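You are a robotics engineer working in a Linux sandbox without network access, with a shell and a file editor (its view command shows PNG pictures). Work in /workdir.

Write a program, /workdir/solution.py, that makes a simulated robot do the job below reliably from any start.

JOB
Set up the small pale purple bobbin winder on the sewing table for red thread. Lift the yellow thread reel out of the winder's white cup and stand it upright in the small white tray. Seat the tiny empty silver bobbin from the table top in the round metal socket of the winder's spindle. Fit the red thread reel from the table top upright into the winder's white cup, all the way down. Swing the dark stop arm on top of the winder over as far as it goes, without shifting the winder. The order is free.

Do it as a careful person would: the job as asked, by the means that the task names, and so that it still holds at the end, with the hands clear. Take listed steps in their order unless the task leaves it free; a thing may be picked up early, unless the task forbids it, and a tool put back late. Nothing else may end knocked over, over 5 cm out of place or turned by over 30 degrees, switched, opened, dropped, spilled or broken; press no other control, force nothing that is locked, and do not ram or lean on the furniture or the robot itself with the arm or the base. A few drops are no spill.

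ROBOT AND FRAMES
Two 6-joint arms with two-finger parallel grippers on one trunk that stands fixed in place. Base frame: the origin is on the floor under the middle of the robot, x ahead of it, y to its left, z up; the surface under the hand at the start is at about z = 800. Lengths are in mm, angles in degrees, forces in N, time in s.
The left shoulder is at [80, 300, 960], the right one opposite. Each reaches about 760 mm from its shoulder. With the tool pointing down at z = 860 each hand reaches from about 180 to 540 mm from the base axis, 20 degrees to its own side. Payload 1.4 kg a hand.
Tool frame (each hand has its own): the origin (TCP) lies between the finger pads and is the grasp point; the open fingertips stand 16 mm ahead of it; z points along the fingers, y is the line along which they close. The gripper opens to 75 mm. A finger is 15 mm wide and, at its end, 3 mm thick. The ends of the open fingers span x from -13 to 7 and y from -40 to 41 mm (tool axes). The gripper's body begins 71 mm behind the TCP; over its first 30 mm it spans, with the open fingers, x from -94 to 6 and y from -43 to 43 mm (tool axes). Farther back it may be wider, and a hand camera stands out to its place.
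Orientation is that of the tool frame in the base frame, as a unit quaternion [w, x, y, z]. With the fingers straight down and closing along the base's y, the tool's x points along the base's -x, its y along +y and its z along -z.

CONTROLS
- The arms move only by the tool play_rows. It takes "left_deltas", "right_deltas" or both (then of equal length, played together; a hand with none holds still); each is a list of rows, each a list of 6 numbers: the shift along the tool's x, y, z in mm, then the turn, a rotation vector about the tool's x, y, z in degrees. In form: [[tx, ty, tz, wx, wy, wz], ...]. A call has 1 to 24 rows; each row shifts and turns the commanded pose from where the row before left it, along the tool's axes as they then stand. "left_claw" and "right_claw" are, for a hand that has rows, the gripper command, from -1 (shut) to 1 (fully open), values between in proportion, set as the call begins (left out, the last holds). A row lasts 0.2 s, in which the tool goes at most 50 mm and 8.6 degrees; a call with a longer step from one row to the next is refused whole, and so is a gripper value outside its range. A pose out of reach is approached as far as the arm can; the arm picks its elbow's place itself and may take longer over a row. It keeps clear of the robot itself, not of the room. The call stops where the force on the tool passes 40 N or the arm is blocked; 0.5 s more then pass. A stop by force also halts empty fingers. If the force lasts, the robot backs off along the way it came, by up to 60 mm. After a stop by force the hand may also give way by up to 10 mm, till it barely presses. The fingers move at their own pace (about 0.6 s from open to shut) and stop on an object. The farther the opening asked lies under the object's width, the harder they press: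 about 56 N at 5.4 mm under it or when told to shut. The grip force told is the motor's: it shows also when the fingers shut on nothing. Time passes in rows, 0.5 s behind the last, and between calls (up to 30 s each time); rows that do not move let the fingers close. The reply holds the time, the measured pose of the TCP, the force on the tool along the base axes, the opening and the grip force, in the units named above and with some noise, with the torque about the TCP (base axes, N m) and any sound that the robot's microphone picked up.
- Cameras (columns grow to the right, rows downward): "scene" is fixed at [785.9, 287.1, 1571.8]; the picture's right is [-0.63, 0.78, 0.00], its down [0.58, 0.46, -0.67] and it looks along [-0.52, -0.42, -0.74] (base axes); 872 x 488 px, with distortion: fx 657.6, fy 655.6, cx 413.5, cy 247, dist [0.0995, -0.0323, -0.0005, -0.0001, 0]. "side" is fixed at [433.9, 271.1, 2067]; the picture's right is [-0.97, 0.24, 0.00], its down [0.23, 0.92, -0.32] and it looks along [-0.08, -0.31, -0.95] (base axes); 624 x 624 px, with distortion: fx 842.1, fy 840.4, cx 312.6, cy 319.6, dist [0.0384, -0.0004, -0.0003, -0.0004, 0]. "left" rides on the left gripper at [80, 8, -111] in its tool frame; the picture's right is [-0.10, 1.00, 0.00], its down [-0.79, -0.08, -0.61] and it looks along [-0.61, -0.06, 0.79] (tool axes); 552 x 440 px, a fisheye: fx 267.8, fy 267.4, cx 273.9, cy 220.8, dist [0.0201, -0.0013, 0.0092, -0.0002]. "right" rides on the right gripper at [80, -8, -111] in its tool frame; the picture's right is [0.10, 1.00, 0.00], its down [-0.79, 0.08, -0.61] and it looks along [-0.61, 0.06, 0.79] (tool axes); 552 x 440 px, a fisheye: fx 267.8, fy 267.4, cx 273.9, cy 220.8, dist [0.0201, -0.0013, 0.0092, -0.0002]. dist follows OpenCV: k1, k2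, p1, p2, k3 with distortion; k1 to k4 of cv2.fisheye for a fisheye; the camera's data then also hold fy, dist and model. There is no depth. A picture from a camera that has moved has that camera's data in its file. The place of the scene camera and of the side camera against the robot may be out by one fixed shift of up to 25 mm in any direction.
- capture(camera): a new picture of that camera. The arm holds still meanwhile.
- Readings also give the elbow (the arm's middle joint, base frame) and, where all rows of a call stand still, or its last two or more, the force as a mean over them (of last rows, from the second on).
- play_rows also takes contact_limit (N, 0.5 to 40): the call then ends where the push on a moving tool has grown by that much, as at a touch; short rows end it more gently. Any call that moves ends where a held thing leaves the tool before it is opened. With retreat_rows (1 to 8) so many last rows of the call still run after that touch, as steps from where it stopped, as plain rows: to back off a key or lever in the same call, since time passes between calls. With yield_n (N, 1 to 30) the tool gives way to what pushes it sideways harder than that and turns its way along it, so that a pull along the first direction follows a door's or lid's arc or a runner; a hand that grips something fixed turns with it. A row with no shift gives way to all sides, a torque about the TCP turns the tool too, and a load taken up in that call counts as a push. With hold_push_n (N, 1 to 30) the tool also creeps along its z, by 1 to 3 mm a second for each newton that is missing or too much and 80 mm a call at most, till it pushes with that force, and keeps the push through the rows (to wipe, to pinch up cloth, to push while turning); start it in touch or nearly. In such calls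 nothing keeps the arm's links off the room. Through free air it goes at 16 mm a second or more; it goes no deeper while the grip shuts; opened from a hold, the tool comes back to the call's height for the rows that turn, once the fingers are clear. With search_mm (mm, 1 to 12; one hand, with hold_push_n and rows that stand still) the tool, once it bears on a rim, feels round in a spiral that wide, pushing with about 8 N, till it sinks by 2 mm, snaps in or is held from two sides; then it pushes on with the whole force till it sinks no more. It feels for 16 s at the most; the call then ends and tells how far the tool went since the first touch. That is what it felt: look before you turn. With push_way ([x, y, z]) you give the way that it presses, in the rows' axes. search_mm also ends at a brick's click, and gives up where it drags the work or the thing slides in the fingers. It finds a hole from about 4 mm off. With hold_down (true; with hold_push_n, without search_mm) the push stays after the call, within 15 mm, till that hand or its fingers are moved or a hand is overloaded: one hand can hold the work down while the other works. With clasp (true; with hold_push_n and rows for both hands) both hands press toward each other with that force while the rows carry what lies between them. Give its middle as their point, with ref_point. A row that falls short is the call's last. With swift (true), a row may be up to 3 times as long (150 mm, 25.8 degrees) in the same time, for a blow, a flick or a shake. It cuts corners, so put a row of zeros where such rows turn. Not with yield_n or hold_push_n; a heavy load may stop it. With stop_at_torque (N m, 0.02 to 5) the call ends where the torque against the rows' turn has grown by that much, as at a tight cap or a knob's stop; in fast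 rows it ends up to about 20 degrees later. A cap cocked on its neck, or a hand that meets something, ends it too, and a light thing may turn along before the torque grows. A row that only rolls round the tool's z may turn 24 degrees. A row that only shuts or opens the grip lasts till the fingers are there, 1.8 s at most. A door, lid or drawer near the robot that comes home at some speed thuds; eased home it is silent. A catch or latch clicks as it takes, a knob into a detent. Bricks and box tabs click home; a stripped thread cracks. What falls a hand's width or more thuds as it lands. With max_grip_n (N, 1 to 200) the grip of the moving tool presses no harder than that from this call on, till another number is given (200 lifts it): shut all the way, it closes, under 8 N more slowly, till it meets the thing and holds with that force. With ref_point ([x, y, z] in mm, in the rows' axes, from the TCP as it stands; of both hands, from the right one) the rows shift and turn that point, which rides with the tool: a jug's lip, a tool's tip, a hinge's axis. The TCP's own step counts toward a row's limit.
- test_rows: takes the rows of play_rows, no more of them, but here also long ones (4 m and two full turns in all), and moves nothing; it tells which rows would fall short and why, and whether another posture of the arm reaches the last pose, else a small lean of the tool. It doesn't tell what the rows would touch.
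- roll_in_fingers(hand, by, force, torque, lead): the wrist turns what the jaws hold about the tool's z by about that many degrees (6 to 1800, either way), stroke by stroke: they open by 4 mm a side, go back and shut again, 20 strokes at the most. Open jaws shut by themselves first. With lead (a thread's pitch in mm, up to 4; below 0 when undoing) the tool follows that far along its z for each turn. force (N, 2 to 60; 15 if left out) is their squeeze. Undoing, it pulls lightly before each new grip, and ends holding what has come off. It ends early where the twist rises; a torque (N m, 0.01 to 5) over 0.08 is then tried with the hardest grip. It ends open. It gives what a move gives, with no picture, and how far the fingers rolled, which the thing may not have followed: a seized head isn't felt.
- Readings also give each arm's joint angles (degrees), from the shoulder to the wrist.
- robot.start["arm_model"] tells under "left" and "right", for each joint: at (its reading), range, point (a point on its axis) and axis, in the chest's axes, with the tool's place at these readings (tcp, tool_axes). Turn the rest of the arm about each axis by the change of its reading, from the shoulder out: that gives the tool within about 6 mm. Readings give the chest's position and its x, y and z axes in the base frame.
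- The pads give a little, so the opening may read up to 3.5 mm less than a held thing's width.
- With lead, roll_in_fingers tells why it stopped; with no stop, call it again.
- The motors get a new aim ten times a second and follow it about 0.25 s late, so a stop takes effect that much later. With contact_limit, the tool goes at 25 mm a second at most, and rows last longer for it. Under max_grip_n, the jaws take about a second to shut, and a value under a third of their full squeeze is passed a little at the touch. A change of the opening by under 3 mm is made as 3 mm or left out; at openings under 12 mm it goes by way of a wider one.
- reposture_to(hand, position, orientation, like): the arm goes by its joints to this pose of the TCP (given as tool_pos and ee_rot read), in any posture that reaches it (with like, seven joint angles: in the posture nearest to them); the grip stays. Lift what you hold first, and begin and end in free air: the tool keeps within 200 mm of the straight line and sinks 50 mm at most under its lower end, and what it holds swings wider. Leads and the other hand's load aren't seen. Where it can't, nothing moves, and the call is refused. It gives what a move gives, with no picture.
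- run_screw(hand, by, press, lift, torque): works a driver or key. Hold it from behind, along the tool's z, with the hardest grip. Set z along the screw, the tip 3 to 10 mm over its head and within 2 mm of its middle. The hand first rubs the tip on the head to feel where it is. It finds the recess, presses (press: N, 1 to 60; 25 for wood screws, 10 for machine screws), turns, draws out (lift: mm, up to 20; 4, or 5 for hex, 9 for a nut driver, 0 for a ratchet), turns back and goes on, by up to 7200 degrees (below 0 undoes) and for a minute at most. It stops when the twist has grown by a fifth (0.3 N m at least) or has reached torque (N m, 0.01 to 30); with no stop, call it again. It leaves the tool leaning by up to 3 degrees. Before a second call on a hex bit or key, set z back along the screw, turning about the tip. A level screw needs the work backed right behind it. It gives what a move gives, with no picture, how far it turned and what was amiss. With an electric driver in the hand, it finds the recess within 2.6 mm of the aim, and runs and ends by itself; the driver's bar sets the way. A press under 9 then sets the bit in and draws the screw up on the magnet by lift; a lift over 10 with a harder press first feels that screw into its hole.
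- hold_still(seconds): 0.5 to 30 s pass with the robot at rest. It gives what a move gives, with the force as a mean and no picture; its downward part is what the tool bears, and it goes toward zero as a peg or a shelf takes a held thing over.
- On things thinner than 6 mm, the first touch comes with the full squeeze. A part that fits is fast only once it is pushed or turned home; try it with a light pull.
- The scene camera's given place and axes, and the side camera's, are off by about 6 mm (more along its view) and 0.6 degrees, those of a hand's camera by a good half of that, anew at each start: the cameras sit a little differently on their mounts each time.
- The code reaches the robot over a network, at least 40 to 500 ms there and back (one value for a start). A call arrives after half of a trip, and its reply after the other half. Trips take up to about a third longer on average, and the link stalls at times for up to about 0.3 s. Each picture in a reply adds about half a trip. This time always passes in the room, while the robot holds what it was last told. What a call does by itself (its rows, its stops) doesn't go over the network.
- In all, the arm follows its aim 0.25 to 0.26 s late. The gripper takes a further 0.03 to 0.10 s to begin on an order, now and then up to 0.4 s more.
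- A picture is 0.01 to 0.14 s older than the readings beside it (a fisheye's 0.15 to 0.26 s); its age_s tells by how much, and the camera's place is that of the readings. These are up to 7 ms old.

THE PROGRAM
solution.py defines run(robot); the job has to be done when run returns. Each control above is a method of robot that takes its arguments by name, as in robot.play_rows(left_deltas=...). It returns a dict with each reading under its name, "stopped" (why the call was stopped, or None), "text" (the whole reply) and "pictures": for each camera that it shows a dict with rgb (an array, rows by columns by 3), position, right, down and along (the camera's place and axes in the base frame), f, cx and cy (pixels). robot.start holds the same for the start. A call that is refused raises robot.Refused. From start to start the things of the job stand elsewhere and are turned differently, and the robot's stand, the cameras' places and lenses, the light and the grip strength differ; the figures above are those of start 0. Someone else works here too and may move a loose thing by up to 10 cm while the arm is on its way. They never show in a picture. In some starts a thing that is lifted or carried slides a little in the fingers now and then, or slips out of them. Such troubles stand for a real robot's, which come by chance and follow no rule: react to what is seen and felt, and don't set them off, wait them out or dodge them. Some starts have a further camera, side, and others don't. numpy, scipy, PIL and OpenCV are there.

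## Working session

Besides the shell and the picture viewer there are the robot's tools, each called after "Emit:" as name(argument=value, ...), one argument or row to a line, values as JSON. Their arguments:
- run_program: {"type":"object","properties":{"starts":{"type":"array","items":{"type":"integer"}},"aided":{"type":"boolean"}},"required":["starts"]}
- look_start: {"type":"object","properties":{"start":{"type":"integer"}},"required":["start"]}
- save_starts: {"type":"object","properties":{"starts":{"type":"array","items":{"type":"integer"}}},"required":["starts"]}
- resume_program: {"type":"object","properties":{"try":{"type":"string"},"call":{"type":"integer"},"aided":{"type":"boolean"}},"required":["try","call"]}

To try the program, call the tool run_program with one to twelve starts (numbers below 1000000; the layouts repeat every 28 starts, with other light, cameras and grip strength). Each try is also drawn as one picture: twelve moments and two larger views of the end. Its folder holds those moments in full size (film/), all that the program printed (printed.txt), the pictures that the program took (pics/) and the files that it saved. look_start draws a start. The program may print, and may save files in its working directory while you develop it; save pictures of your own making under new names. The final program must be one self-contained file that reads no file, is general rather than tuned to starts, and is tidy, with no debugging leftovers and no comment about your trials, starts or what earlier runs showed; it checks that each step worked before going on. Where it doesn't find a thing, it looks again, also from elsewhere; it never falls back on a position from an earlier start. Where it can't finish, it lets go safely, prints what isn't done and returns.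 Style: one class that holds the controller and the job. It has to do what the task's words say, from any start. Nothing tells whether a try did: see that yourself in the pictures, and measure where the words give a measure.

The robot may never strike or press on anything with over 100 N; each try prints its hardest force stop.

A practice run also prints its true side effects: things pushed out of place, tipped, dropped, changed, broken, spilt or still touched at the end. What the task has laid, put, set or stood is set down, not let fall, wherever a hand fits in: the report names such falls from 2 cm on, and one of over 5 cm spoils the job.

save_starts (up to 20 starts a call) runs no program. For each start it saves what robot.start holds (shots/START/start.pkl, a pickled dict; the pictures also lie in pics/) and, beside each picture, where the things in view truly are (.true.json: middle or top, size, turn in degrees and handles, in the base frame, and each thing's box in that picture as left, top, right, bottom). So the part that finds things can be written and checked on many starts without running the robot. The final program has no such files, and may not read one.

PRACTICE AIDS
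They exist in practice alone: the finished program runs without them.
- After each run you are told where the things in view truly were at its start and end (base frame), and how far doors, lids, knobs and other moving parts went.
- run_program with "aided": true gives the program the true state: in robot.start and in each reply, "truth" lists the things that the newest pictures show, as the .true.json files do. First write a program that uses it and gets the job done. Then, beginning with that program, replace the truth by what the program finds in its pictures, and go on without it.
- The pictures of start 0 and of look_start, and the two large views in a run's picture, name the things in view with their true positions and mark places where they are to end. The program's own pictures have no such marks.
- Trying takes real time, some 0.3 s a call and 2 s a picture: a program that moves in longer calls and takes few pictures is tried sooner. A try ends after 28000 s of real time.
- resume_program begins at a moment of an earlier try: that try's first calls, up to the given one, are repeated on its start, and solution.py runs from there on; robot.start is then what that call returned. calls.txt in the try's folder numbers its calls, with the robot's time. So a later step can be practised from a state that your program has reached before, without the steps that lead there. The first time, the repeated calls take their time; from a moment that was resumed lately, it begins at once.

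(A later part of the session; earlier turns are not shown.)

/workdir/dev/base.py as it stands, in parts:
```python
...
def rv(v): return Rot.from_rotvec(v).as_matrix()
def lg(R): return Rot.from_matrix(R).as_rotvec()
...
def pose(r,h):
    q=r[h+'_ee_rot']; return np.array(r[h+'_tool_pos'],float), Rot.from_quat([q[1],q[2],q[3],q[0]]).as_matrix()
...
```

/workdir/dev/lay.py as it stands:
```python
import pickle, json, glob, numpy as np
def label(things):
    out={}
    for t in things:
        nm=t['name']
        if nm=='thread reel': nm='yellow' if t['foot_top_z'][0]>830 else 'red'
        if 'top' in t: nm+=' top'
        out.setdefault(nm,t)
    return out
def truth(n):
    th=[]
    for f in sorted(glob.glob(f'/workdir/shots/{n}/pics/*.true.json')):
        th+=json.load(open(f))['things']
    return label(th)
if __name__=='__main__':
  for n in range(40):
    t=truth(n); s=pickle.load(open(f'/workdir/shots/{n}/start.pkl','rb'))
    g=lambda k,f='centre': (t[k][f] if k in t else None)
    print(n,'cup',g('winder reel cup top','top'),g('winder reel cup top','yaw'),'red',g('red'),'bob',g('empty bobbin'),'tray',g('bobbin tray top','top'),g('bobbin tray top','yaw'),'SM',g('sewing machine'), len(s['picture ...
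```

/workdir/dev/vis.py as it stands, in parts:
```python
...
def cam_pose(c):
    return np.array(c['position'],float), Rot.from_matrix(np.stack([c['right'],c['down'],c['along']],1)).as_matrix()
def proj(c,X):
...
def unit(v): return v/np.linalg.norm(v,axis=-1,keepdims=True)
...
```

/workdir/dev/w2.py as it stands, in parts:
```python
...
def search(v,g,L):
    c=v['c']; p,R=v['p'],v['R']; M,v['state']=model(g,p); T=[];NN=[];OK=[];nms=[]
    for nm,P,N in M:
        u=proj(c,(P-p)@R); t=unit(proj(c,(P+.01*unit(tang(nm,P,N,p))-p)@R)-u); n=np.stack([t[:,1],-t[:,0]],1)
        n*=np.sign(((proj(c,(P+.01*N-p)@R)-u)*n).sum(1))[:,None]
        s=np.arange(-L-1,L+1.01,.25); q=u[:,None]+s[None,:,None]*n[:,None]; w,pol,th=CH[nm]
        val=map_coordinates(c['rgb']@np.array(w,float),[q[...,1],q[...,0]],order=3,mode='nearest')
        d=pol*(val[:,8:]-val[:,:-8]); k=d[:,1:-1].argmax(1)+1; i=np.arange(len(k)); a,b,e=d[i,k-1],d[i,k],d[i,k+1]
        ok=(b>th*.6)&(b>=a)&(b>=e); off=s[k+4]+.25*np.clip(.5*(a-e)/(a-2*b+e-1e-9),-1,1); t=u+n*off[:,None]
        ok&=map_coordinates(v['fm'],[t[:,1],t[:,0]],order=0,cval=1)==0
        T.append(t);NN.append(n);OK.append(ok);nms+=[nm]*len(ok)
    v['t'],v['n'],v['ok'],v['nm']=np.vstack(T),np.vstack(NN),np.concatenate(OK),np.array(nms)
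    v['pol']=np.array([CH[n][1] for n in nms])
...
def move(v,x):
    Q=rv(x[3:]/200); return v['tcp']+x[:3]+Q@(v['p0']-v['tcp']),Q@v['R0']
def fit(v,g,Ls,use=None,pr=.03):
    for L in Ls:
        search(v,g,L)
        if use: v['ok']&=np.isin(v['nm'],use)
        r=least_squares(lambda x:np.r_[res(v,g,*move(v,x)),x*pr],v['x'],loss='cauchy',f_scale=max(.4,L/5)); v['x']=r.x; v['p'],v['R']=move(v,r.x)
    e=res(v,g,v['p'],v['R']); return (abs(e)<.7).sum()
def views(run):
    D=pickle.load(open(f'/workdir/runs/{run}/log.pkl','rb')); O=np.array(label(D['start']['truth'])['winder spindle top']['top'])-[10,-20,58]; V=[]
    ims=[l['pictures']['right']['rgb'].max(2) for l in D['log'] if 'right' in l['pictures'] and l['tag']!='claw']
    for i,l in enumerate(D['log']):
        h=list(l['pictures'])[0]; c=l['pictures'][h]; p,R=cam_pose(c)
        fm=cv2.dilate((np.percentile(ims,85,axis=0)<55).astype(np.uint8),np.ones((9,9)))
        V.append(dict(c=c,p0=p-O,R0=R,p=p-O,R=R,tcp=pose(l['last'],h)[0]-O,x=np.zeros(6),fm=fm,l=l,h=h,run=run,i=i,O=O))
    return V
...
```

Emit:
run_program(
  starts=[0],
)

```text
start 0: the program ran to its end; ended at 47 s after 39 calls; force stops 0; side effects: none; picture: runs/006_start0/film.png
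truly, at the start (base frame, mm): thread reel middle [590.0, -35.0, 883.0], turned 90.0 degrees; bobbin tray top [420.0, -110.0, 803.0], turned 90.0 degrees; empty bobbin middle [409.0, 121.0, 806.0], turned 16.0 degrees; winder spindle top [590.0, -110.0, 858.0], turned -90.0 degrees; thread reel middle [495.0, -304.0, 828.0], turned -20.0 degrees; winder reel cup top [590.0, -35.0, 855.0], turned -90.0 degrees; bobbin winder stop arm middle [580.0, -153.0, 867.0], turned to 0.0 degrees (shut 0.0, open 25.0); sewing machine power switch middle [535.0, 190.0, 832.0], turned to -0.0 degrees (shut 0.0, open 24.0); wound bobbin middle [575.0, 350.0, 866.0], turned 90.0 degrees; bobbin winder power switch middle [520.0, -145.0, 829.0], turned to -0.0 degrees (shut 0.0, open 24.0); bobbin tray middle [420.0, -110.0, 807.0], turned 90.0 degrees; sewing machine stitch dial middle [590.0, 210.0, 940.0], turned to -60.0 degrees (shut -60.0, open 60.0); sewing machine middle [642.0, 378.0, 953.0], turned -90.0 degrees; sewing machine speed dial middle [590.0, 205.0, 1040.0], turned to -60.0 degrees (shut -60.0, open 60.0); bobbin winder spindle middle [590.0, -110.0, 858.0], turned to -0.0 degrees (shut 0.0, open 360.0); bobbin winder middle [580.0, -90.0, 834.0], turned -90.0 degrees
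truly, at the end (base frame, mm): thread reel middle [590.0, -35.0, 883.0], turned 90.0 degrees; bobbin tray top [420.0, -110.0, 803.0], turned 90.0 degrees; empty bobbin middle [409.0, 121.0, 806.0], turned 16.0 degrees; winder spindle top [590.0, -110.0, 858.0], turned -90.0 degrees; thread reel middle [495.0, -304.0, 828.0], turned -20.0 degrees; winder reel cup top [590.0, -35.0, 855.0], turned -90.0 degrees; bobbin winder stop arm middle [580.0, -153.0, 867.0], turned to 0.0 degrees (shut 0.0, open 25.0); bobbin winder power switch middle [520.0, -145.0, 829.0], turned to -0.0 degrees (shut 0.0, open 24.0); bobbin tray middle [420.0, -110.0, 807.0], turned 90.0 degrees; bobbin winder middle [580.0, -90.0, 834.0], turned -90.0 degrees; bobbin winder spindle middle [590.0, -110.0, 858.0], turned to -0.0 degrees (shut 0.0, open 360.0); sewing machine stitch dial middle [590.0, 210.0, 940.0], turned to -60.0 degrees (shut -60.0, open 60.0); sewing machine power switch middle [535.0, 190.0, 832.0], turned to -0.0 degrees (shut 0.0, open 24.0); sewing machine speed dial middle [590.0, 205.0, 1040.0], turned to -60.0 degrees (shut -60.0, open 60.0); sewing machine middle [642.0, 378.0, 953.0], turned -90.0 degrees; sewing machine handwheel middle [650.0, 135.0, 1030.0], turned to 0.0 degrees (shut 0.0, open 360.0)
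truly, parts that move: bobbin winder stop arm turns from 0 (shut) to 25 (open) degrees: 0 at the start, 0 to 0 on the way, 0 at the end; sewing machine power switch turns from 0 (shut) to 24 (open) degrees: -0 at the start, -0 to -0 on the way, -0 at the end; bobbin winder power switch turns from 0 (shut) to 24 (open) degrees: -0 at the start, -0 to -0 on the way, -0 at the end; sewing machine stitch dial turns from -60 (shut) to 60 (open) degrees: -60 at the start, -60 to -60 on the way, -60 at the end; sewing machine speed dial turns from -60 (shut) to 60 (open) degrees: -60 at the start, -60 to -60 on the way, -60 at the end; bobbin winder spindle turns from 0 (shut) to 360 (open) degrees: -0 at the start, -0 to -0 on the way, -0 at the end; sewing machine start key slides from 0 (shut) to 3 (open) mm: -0 at the start, -0 to -0 on the way, -0 at the end; sewing machine handwheel turns from 0 (shut) to 360 (open) degrees: 0 at the start, 0 to 0 on the way, 0 at the end
835 [481.4, -66.6, 841.4] [0.7, 0.5, 0.9]
825 [480.2, -68.1, 830.3] [-0.7, 0.5, 1.1]
820 [479.9, -68.3, 825.4] [-0.1, 0.1, 1.5]
815 [481.5, -67.7, 821.0] [-1.0, -0.4, 2.1]
810 [481.4, -68.1, 816.1] [0.2, -0.1, 1.5]
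805 [481.7, -67.5, 813.5] [-0.2, 0.2, 4.9]
800 [481.8, -67.6, 813.2] [-2.0, -0.2, 6.7]
795 [482.0, -67.7, 813.1] [-3.0, -1.4, 9.4]
790 [482.0, -67.6, 812.7] [-4.1, -2.5, 12.3]
```

```bash
cd /workdir/dev; cat > f1.py <<'E'
from base import *
from vis import *
D=pickle.load(open('/workdir/runs/006_start0/log.pkl','rb')); L=D['log']
def cr(i,x0,y0,w,h,k,rot=True):
    c=list(L[i]['pictures'].values())[0]; a=c['rgb'][y0:y0+h,x0:x0+w,::-1]; a=(255*(a/255.)**0.5).astype(np.uint8)
    return cv2.resize(a[::-1,::-1] if rot else a,None,fx=k,fy=k,interpolation=cv2.INTER_CUBIC)
top=np.hstack([cr(2,130,90,300,250,2.5),cr(5,130,90,300,250,2.5)])
bot=np.hstack([cr(4,200,160,150,125,5),cr(12,200,160,150,125,5)])
cv2.imwrite('m.png',np.vstack([top,bot]))
E
python3 f1.py
```

```text
(no output)
```

View /workdir/dev/m.png

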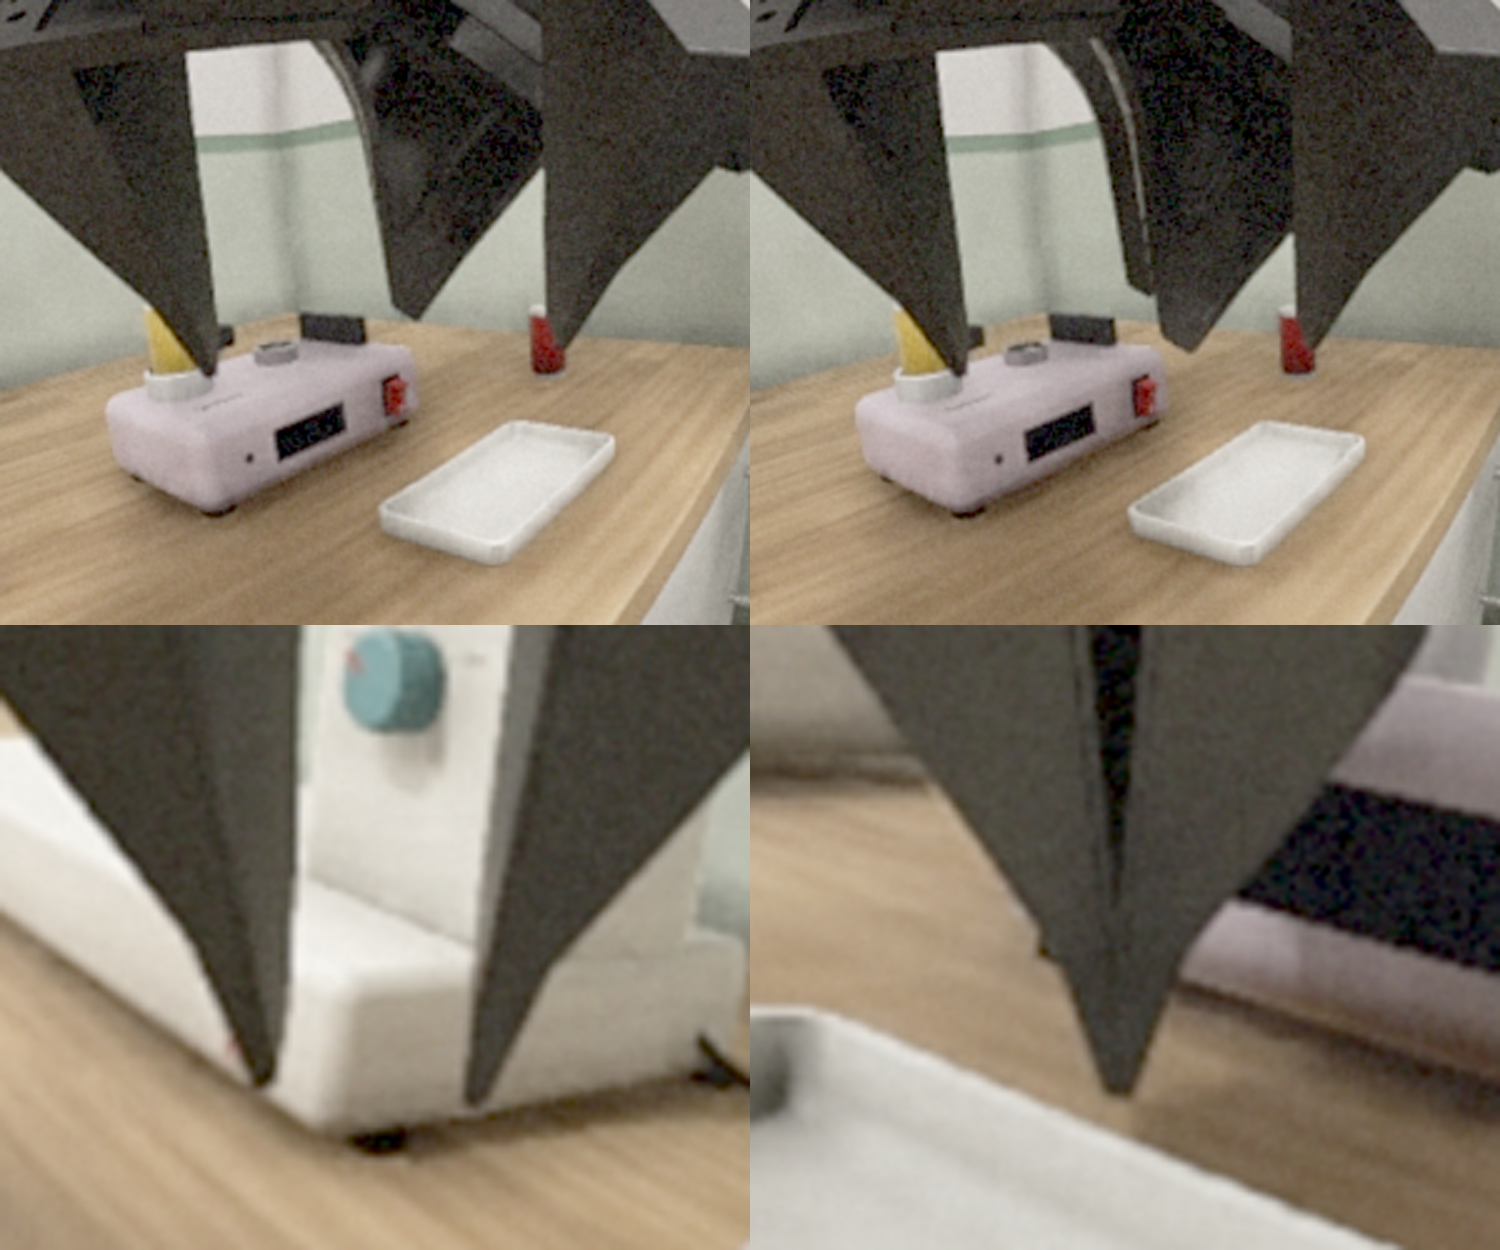

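```bash
cd /workdir/dev
cat > f2.py <<'E'
from base import *
from vis import *
from scipy.optimize import least_squares
np.set_printoptions(precision=2)
V=[]
for k,run in enumerate(('005_start0','005_start5','005_start8')):
    D=pickle.load(open(f'/workdir/runs/{run}/log.pkl','rb'))
    for l in D['log']:
        if l['tag']=='claw' or l is D['log'][2]:
            c=l['pictures']['right']; P,Q=pose(l['last'],'right'); p,R=cam_pose(c)
            V.append(dict(k=k,c=c,w=l['last']['right_width'],p=Q.T@(p-P),R=Q.T@R))
    print([v['w'] for v in V if v['k']==k], np.mean([v['p'] for v in V if v['k']==k],0), np.degrees(lg(V[-1]['R'])), V[-1]['c']['f'])
g=dict(kx=4.,t=2.,a=11.,b=.55,x1=6.,y1=8.,s1=19.,x2=8.,y2=35.,s2=60.,bias=0.)
def lines(g,w,eye):
    out=[]
    for sg in(-1,1):
        f=lambda x,y,s:np.array([x,sg*(w/2+y),16-s])
        K=f(g['kx'],0,0);K2=f(g['kx'],g['t'],0);F=f(g['kx']-g['a'],0,0);F2=f(g['kx']-g['a']-g['b']*50,0,50);A=f(g['x1'],g['y1'],g['s1']);B=f(g['x2'],g['y2'],g['s2'])
        t=lambda a,b,n:np.linspace(a,b,n)[:,None]
        out+=[(K+(K2-K)*t(.4,.6,3),K2-K,np.array([0,0,1.])),(K2+(A-K2)*t(.15,.85,8),A-K2,np.array([0,sg,0.])),(A+(B-A)*t(.1,.7,10),B-A,np.array([0,sg,0.]))]
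        if w>30: out+=[(F+(F2-F)*t(.08,.9,14),F2-F,np.array([0,-sg,0.]))]
    return out
keys=[k for k in g if k not in('kx',)]
def cam(v,x): d=x[len(keys)+6*v['k']:][:6]; return v['p']+d[:3],rv(np.radians(d[3:]))@v['R']
x=np.r_[[g[k] for k in keys],np.zeros(18)]; x0=x.copy()
gg=lambda x:{**g,**dict(zip(keys,x))}
for L in(14,10,6,4,3,2):
    for v in V:
        p,R=cam(v,x); T=[];NN=[];OK=[]; im=v['c']['rgb'].mean(2)
        for P,t,N in lines(gg(x),v['w'],p):
            u=proj(v['c'],(P-p)@R); t=unit(proj(v['c'],(P+.01*t-p)@R)-u); n=np.stack([t[:,1],-t[:,0]],1); n*=np.sign(((proj(v['c'],(P+.01*N-p)@R)-u)*n).sum(1))[:,None]
            s=np.arange(-L-1,L+1.01,.125); q=u[:,None]+s[None,:,None]*n[:,None]; val=map_coordinates(im,[q[...,1],q[...,0]],order=3)
            d=(val[:,16:]-val[:,:-16])*(val[:,:-16]<70); k=d.argmax(1); T.append(u+n*s[k+8][:,None]); NN.append(n); OK.append(d.max(1)>25)
        v['t'],v['n'],v['ok']=np.vstack(T),np.vstack(NN),np.concatenate(OK)
    def f(x):
        out=[]
        for v in V:
            p,R=cam(v,x); P=np.vstack([l[0] for l in lines(gg(x),v['w'],p)]); out.append((((proj(v['c'],(P-p)@R)-v['t'])*v['n']).sum(1)+gg(x)['bias'])[v['ok']])
        return np.r_[np.concatenate(out),(x-x0)[:len(keys)]*.02,(x[len(keys):].reshape(-1,6)*[.1,.1,.1,.7,.7,.7]).ravel()]
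    r=least_squares(f,x,loss='cauchy',f_scale=max(.4,L/4)); x=r.x
print({k:round(float(v),2) for k,v in gg(x).items()}); print(x[len(keys):].reshape(-1,6), np.median(abs(r.fun)))
ims=[]
for v in V[:1]+V[2:4]:
    a=cv2.resize(np.ascontiguousarray(v['c']['rgb'][...,::-1]),None,fx=4,fy=4,interpolation=cv2.INTER_CUBIC); p,R=cam(v,x)
    for q in proj(v['c'],(np.vstack([l[0] for l in lines(gg(x),v['w'],p)])-p)@R): cv2.circle(a,tuple(int(z) for z in (q+.5)*4),2,(0,255,0),-1)
    ims.append(a[700:1150,560:1640] if v['w']>70 else a[700:1150,820:1360])
cv2.imwrite('m.png',np.vstack([ims[0],np.hstack(ims[1:])]))
E
python3 f2.py
```

```text
[75.0, 38.1, 21.0, 0.0, 74.6] [  81.48   -7.11 -110.49] [-30.53 -27.71  81.05] 267.8
[75.0, 38.0, 21.0, 0.0, 74.6] [  80.95   -6.75 -109.87] [-30.56 -27.81  81.08] 267.8
[75.1, 38.0, 20.9, 0.0, 75.1] [  81.09   -6.79 -110.22] [-30.39 -27.75  80.99] 267.8
{'kx': 4.0, 't': 2.77, 'a': 21.22, 'b': 0.6, 'x1': 3.93, 'y1': 5.65, 's1': 15.51, 'x2': 81.61, 'y2': -28.38, 's2': 102.76, 'bias': -1.53}
[[ 0.28 -0.07 -3.37  0.55 -0.26  0.12]
 [-0.57  1.66 -0.54  0.21 -0.09 -0.28]
 [ 1.93  1.63 -3.25  0.14  0.12  0.13]] 0.2682441673179822
```

View /workdir/dev/m.png

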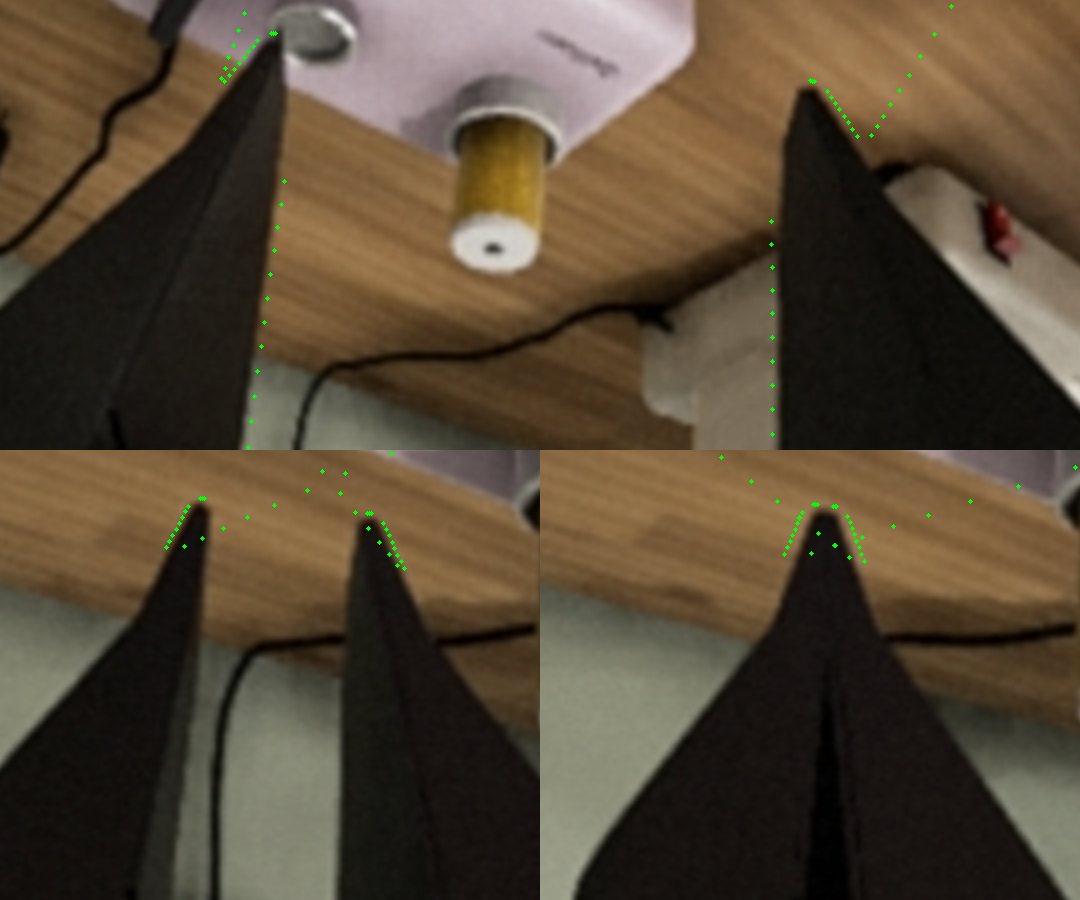

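```bash
cd /workdir/dev; sed -i "s/^g=dict(kx.*/g=dict(kx=4.,t=1.6,a=11.,b=.55,x1=5.,y1=7.,s1=22.,x2=6.,y2=30.,s2=60.,bias=-.15)/; s/if k not in('kx',)/if k not in('kx','bias','s2','b')/; s/(x-x0)\[:len(keys)\]\*.02/(x-x0)[:len(keys)]*.1/; s/for L in(14,10,6,4,3,2)/for L in(10,8,6,4,3,2,2)/" f2.py; python3 f2.py
```

```text
[75.0, 38.1, 21.0, 0.0, 74.6] [  81.48   -7.11 -110.49] [-30.53 -27.71  81.05] 267.8
[75.0, 38.0, 21.0, 0.0, 74.6] [  80.95   -6.75 -109.87] [-30.56 -27.81  81.08] 267.8
[75.1, 38.0, 20.9, 0.0, 75.1] [  81.09   -6.79 -110.22] [-30.39 -27.75  80.99] 267.8
{'kx': 4.0, 't': 2.55, 'a': 14.29, 'b': 0.55, 'x1': 5.71, 'y1': 7.53, 's1': 27.14, 'x2': 7.84, 'y2': 21.35, 's2': 60.0, 'bias': -0.15}
[[ 8.9  -1.65  1.35  0.01 -3.66 -0.17]
 [ 8.37  0.5   4.54 -0.05 -3.75 -0.62]
 [11.65  1.61  2.16  0.01 -3.77  0.23]] 0.25735932989399346
```

View /workdir/dev/m.png

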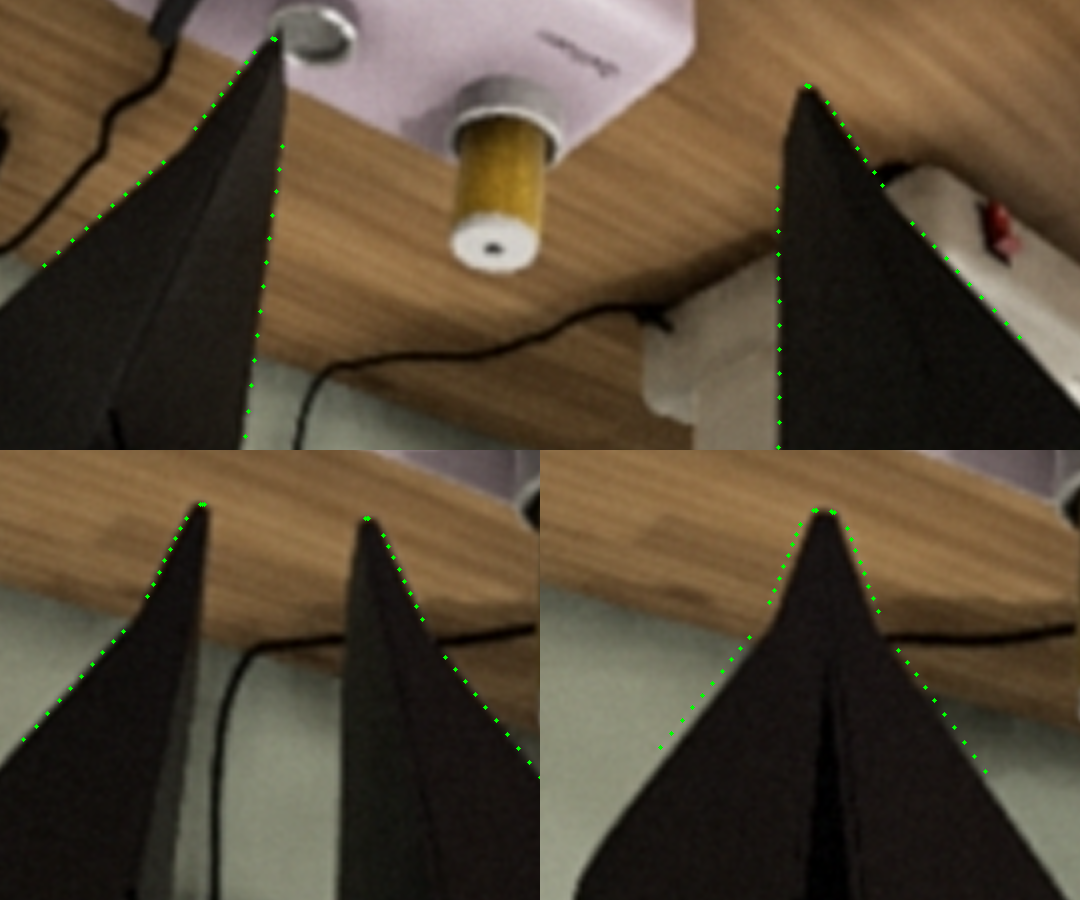

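```bash
cd /workdir/dev; sed -i "s/if l\['tag'\]=='claw' or l is D\['log'\]\[2\]:/if (l['tag']=='claw' and l['last']['right_width']>5) or l is D['log'][2]:/; s/if k not in('kx','bias','s2','b')/if k not in('kx','bias','s2')/; s/\[.1,.1,.1,.7,.7,.7\]/[.03,.03,.03,.9,.9,.9]/; s/loss='cauchy',f_scale=max(.4,L\/4)/loss='soft_l1',f_scale=max(.4,L\/4)/" f2.py; python3 f2.py
cat > f3.py <<'E'
from w2 import *
V=views('006_start0') if 0 else None
import w2
D=pickle.load(open('/workdir/runs/006_start0/log.pkl','rb')); O=np.array([580,-90,800.])
A=pickle.load(open('A3.pkl','rb'))
for l in D['log']:
    if l['tag']!='touch': continue
    c=l['pictures']['right']; p,R=cam_pose(c); P,Q=pose(l['last'],'right')
    fm=np.zeros((440,552),np.uint8); cv2.fillPoly(fm,[np.array([[275,185],[130,330],[130,440],[420,440],[420,330]])],1)
    v=dict(c=c,p0=p-O,R0=R,tcp=P-O,x=np.array([-3,-3,3,-11,-9,13.]),fm=fm); v['p'],v['R']=move(v,v['x'])
    fit(v,G,(8,5),('body','dark'),.2); n=fit(v,G,(3,2),None,.02)
    Rt=v['R']@(Q.T@R).T
    print(n,P,v['x'],'cam z',v['p'][2].round(2),'tool z row',Rt[2].round(4))
E
python3 f3.py
```

```text
[75.0, 38.1, 21.0, 74.6] [  81.49   -7.16 -110.45] [-30.53 -27.71  81.05] 267.8
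[75.0, 38.0, 21.0, 74.6] [  80.92   -6.71 -109.87] [-30.56 -27.81  81.08] 267.8
[75.1, 38.0, 20.9, 75.1] [  81.04   -6.78 -110.23] [-30.39 -27.75  80.99] 267.8
{'kx': 4.0, 't': 2.8, 'a': 13.52, 'b': 0.63, 'x1': 3.99, 'y1': 7.75, 's1': 27.17, 'x2': 3.91, 'y2': 21.61, 's2': 60.0, 'bias': -0.15}
[[ 1.39 -2.22 -4.78 -0.11 -0.05 -0.35]
 [ 1.06  0.58 -1.72 -0.08 -0.09 -0.56]
 [ 4.    0.91 -4.32 -0.14 -0.03  0.01]] 0.20700241346297057
174 [481.4 -66.6 841.4] [ -5.01  -3.56   3.61 -10.8  -10.83  14.68] cam z 79.16 tool z row [-0.64 -0.08 -0.77]
119 [480.2 -68.1 830.3] [ -5.12  -3.19   4.09 -10.46 -10.23  14.51] cam z 68.64 tool z row [-0.63 -0.08 -0.77]
147 [479.9 -68.3 825.4] [ -4.32  -3.11   3.35 -11.27 -11.07  13.21] cam z 63.08 tool z row [-0.63 -0.08 -0.77]
136 [481.5 -67.7 821. ] [ -4.45  -3.17   3.65 -11.35 -11.05  13.57] cam z 58.71 tool z row [-0.63 -0.08 -0.77]
129 [481.4 -68.1 816.1] [ -4.83  -3.23   3.98 -10.99  -9.83  13.79] cam z 54.69 tool z row [-0.63 -0.08 -0.77]
104 [481.7 -67.5 813.5] [ -5.08  -3.42   4.78 -11.19  -8.32  13.72] cam z 53.51 tool z row [-0.63 -0.07 -0.78]
104 [481.8 -67.6 813.2] [ -5.14  -3.31   4.92 -11.1   -8.46  13.75] cam z 53.25 tool z row [-0.63 -0.07 -0.77]
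101 [482.  -67.7 813.1] [ -5.2   -3.25   5.31 -11.07  -8.38  13.77] cam z 53.36 tool z row [-0.63 -0.07 -0.77]
100 [482.  -67.6 812.7] [ -5.06  -3.31   5.45 -11.13  -8.75  13.81] cam z 52.82 tool z row [-0.63 -0.07 -0.77]Traceback (most recent call last):
  File "/workdir/dev/f2.py", line 47, in <module>
    cv2.imwrite('m.png',np.vstack([ims[0],np.hstack(ims[1:])]))
                        ~~~~~~~~~^^^^^^^^^^^^^^^^^^^^^^^^^^^^^
    return _nx.concatenate(arrs, 0, dtype=dtype, casting=casting)
           ~~~~~~~~~~~~~~~^^^^^^^^^^^^^^^^^^^^^^^^^^^^^^^^^^^^^^^
ValueError: all the input array dimensions except for the concatenation axis must match exactly, but along dimension 1, the array at index 0 has size 1080 and the array at index 1 has size 1620
```

```bash
cd /workdir/dev
python3 - <<'E'
import pickle,cv2,numpy as np
ims=[]
for n in range(40):
    s=pickle.load(open(f'/workdir/shots/{n}/start.pkl','rb')); c=s['pictures']['right']; a=c['rgb']
    wood=np.median(a[90:170,200:380].reshape(-1,3),0)
    if n%4==0: print(n,wood,c['f'],c['cx'],c['cy'],c['dist'],a.shape, s['pictures']['left']['f'])
    b=a[130:400:,200:552,::-1].copy(); cv2.putText(b,str(n),(5,25),0,.9,(0,255,255),2); ims.append(cv2.resize(b,None,fx=.55,fy=.55,interpolation=cv2.INTER_AREA))
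cv2.imwrite('m.png',np.vstack([np.hstack(ims[i:i+8]) for i in range(0,40,8)]))
E
```

```text
0 [120.  89.  55.] 267.8 273.9 220.8 [ 0.0201 -0.0013  0.0092 -0.0002] (440, 552, 3) 267.8
4 [113.  92.  61.] 267.8 273.9 220.8 [ 0.0201 -0.0013  0.0092 -0.0002] (440, 552, 3) 267.8
8 [123.  93.  59.] 267.8 273.9 220.8 [ 0.0201 -0.0013  0.0092 -0.0002] (440, 552, 3) 267.8
12 [96. 71. 42.] 267.8 273.9 220.8 [ 0.0201 -0.0013  0.0092 -0.0002] (440, 552, 3) 267.8
16 [119.  89.  55.] 267.8 273.9 220.8 [ 0.0201 -0.0013  0.0092 -0.0002] (440, 552, 3) 267.8
20 [103.  77.  49.] 267.8 273.9 220.8 [ 0.0201 -0.0013  0.0092 -0.0002] (440, 552, 3) 267.8
24 [114.  90.  58.] 267.8 273.9 220.8 [ 0.0201 -0.0013  0.0092 -0.0002] (440, 552, 3) 267.8
28 [128.  96.  61.] 267.8 273.9 220.8 [ 0.0201 -0.0013  0.0092 -0.0002] (440, 552, 3) 267.8
32 [141. 102.  63.] 267.8 273.9 220.8 [ 0.0201 -0.0013  0.0092 -0.0002] (440, 552, 3) 267.8
36 [125.  89.  55.] 267.8 273.9 220.8 [ 0.0201 -0.0013  0.0092 -0.0002] (440, 552, 3) 267.8
```

View /workdir/dev/m.png

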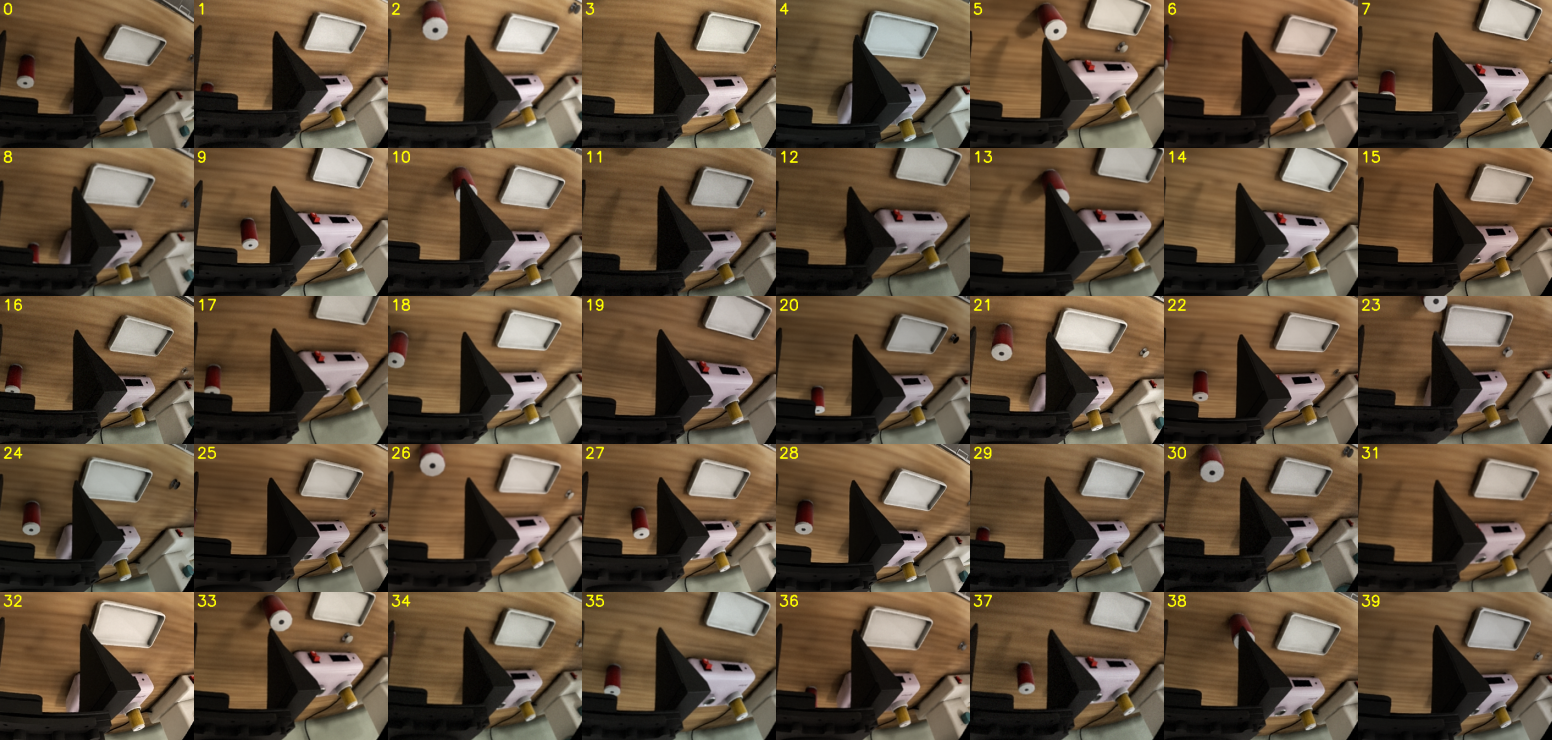

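```bash
cd /workdir/dev; cp G.json G_gamma.json; sed "s|val=map_coordinates(c\['rgb'\]@np.array(w,float),\[q\[...,1\],q\[...,0\]\],order=3,mode='nearest')|val=map_coordinates((200*(c['rgb']/200.)**2.2)@np.array(w,float),[q[...,1],q[...,0]],order=3,mode='nearest'); th=th*.4|" w2.py > w2l.py; sed "s/from w2 import/from w2l import/; s/import w2$//; s|G.json|G_lin.json|; s/A2.pkl/A2l.pkl/; /imwrite/d" w3.py > w3l.py; python3 w3l.py
```

```text
{'hx': 55.44, 'hy': 90.0, 'z0': 3.63, 'z1': 54.69, 'rad': 13.16, 'dx': -55.54, 'dy0': -12.51, 'dy1': 42.62, 'dz0': 18.94, 'dz1': 38.88, 'lx': -55.61, 'ly': 60.06, 'lz': 28.79, 'lr': 3.15, 'bx': -55.09, 'by0': -64.22, 'by1': -41.98, 'bz1': 42.23, 'sx': 10.0, 'sy': -20.0, 'sr': 11.62, 'sz': 63.7, 'cr': 20.0, 'cz': 69.0, 'cri': 17.75, 'rr': 12.97, 'rz': 111.0, 'ax0': -29.9, 'ax1': 29.67, 'aw': 4.87, 'az0': 56.05, 'az1': 77.23, 'arad': 3.2, 'bias': 0.09}
{'hx': 55.42, 'hy': 90.0, 'z0': 3.67, 'z1': 54.52, 'rad': 12.96, 'dx': -55.57, 'dy0': -12.55, 'dy1': 42.62, 'dz0': 18.93, 'dz1': 38.79, 'lx': -55.76, 'ly': 60.07, 'lz': 28.84, 'lr': 3.26, 'bx': -55.06, 'by0': -64.21, 'by1': -42.28, 'bz1': 42.04, 'sx': 10.0, 'sy': -20.0, 'sr': 11.74, 'sz': 63.61, 'cr': 20.0, 'cz': 69.0, 'cri': 17.92, 'rr': 13.12, 'rz': 111.0, 'ax0': -29.75, 'ax1': 29.82, 'aw': 4.84, 'az0': 55.89, 'az1': 77.04, 'arad': 3.07, 'bias': 0.11}
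body 5495 -0.01 0.14
arm 1754 -0.0 0.17
dark 1982 0.0 0.1
led 368 -0.15 0.29
sock 1125 -0.0 0.32
reel 432 -0.29 0.69
cupin 478 0.02 0.13
```

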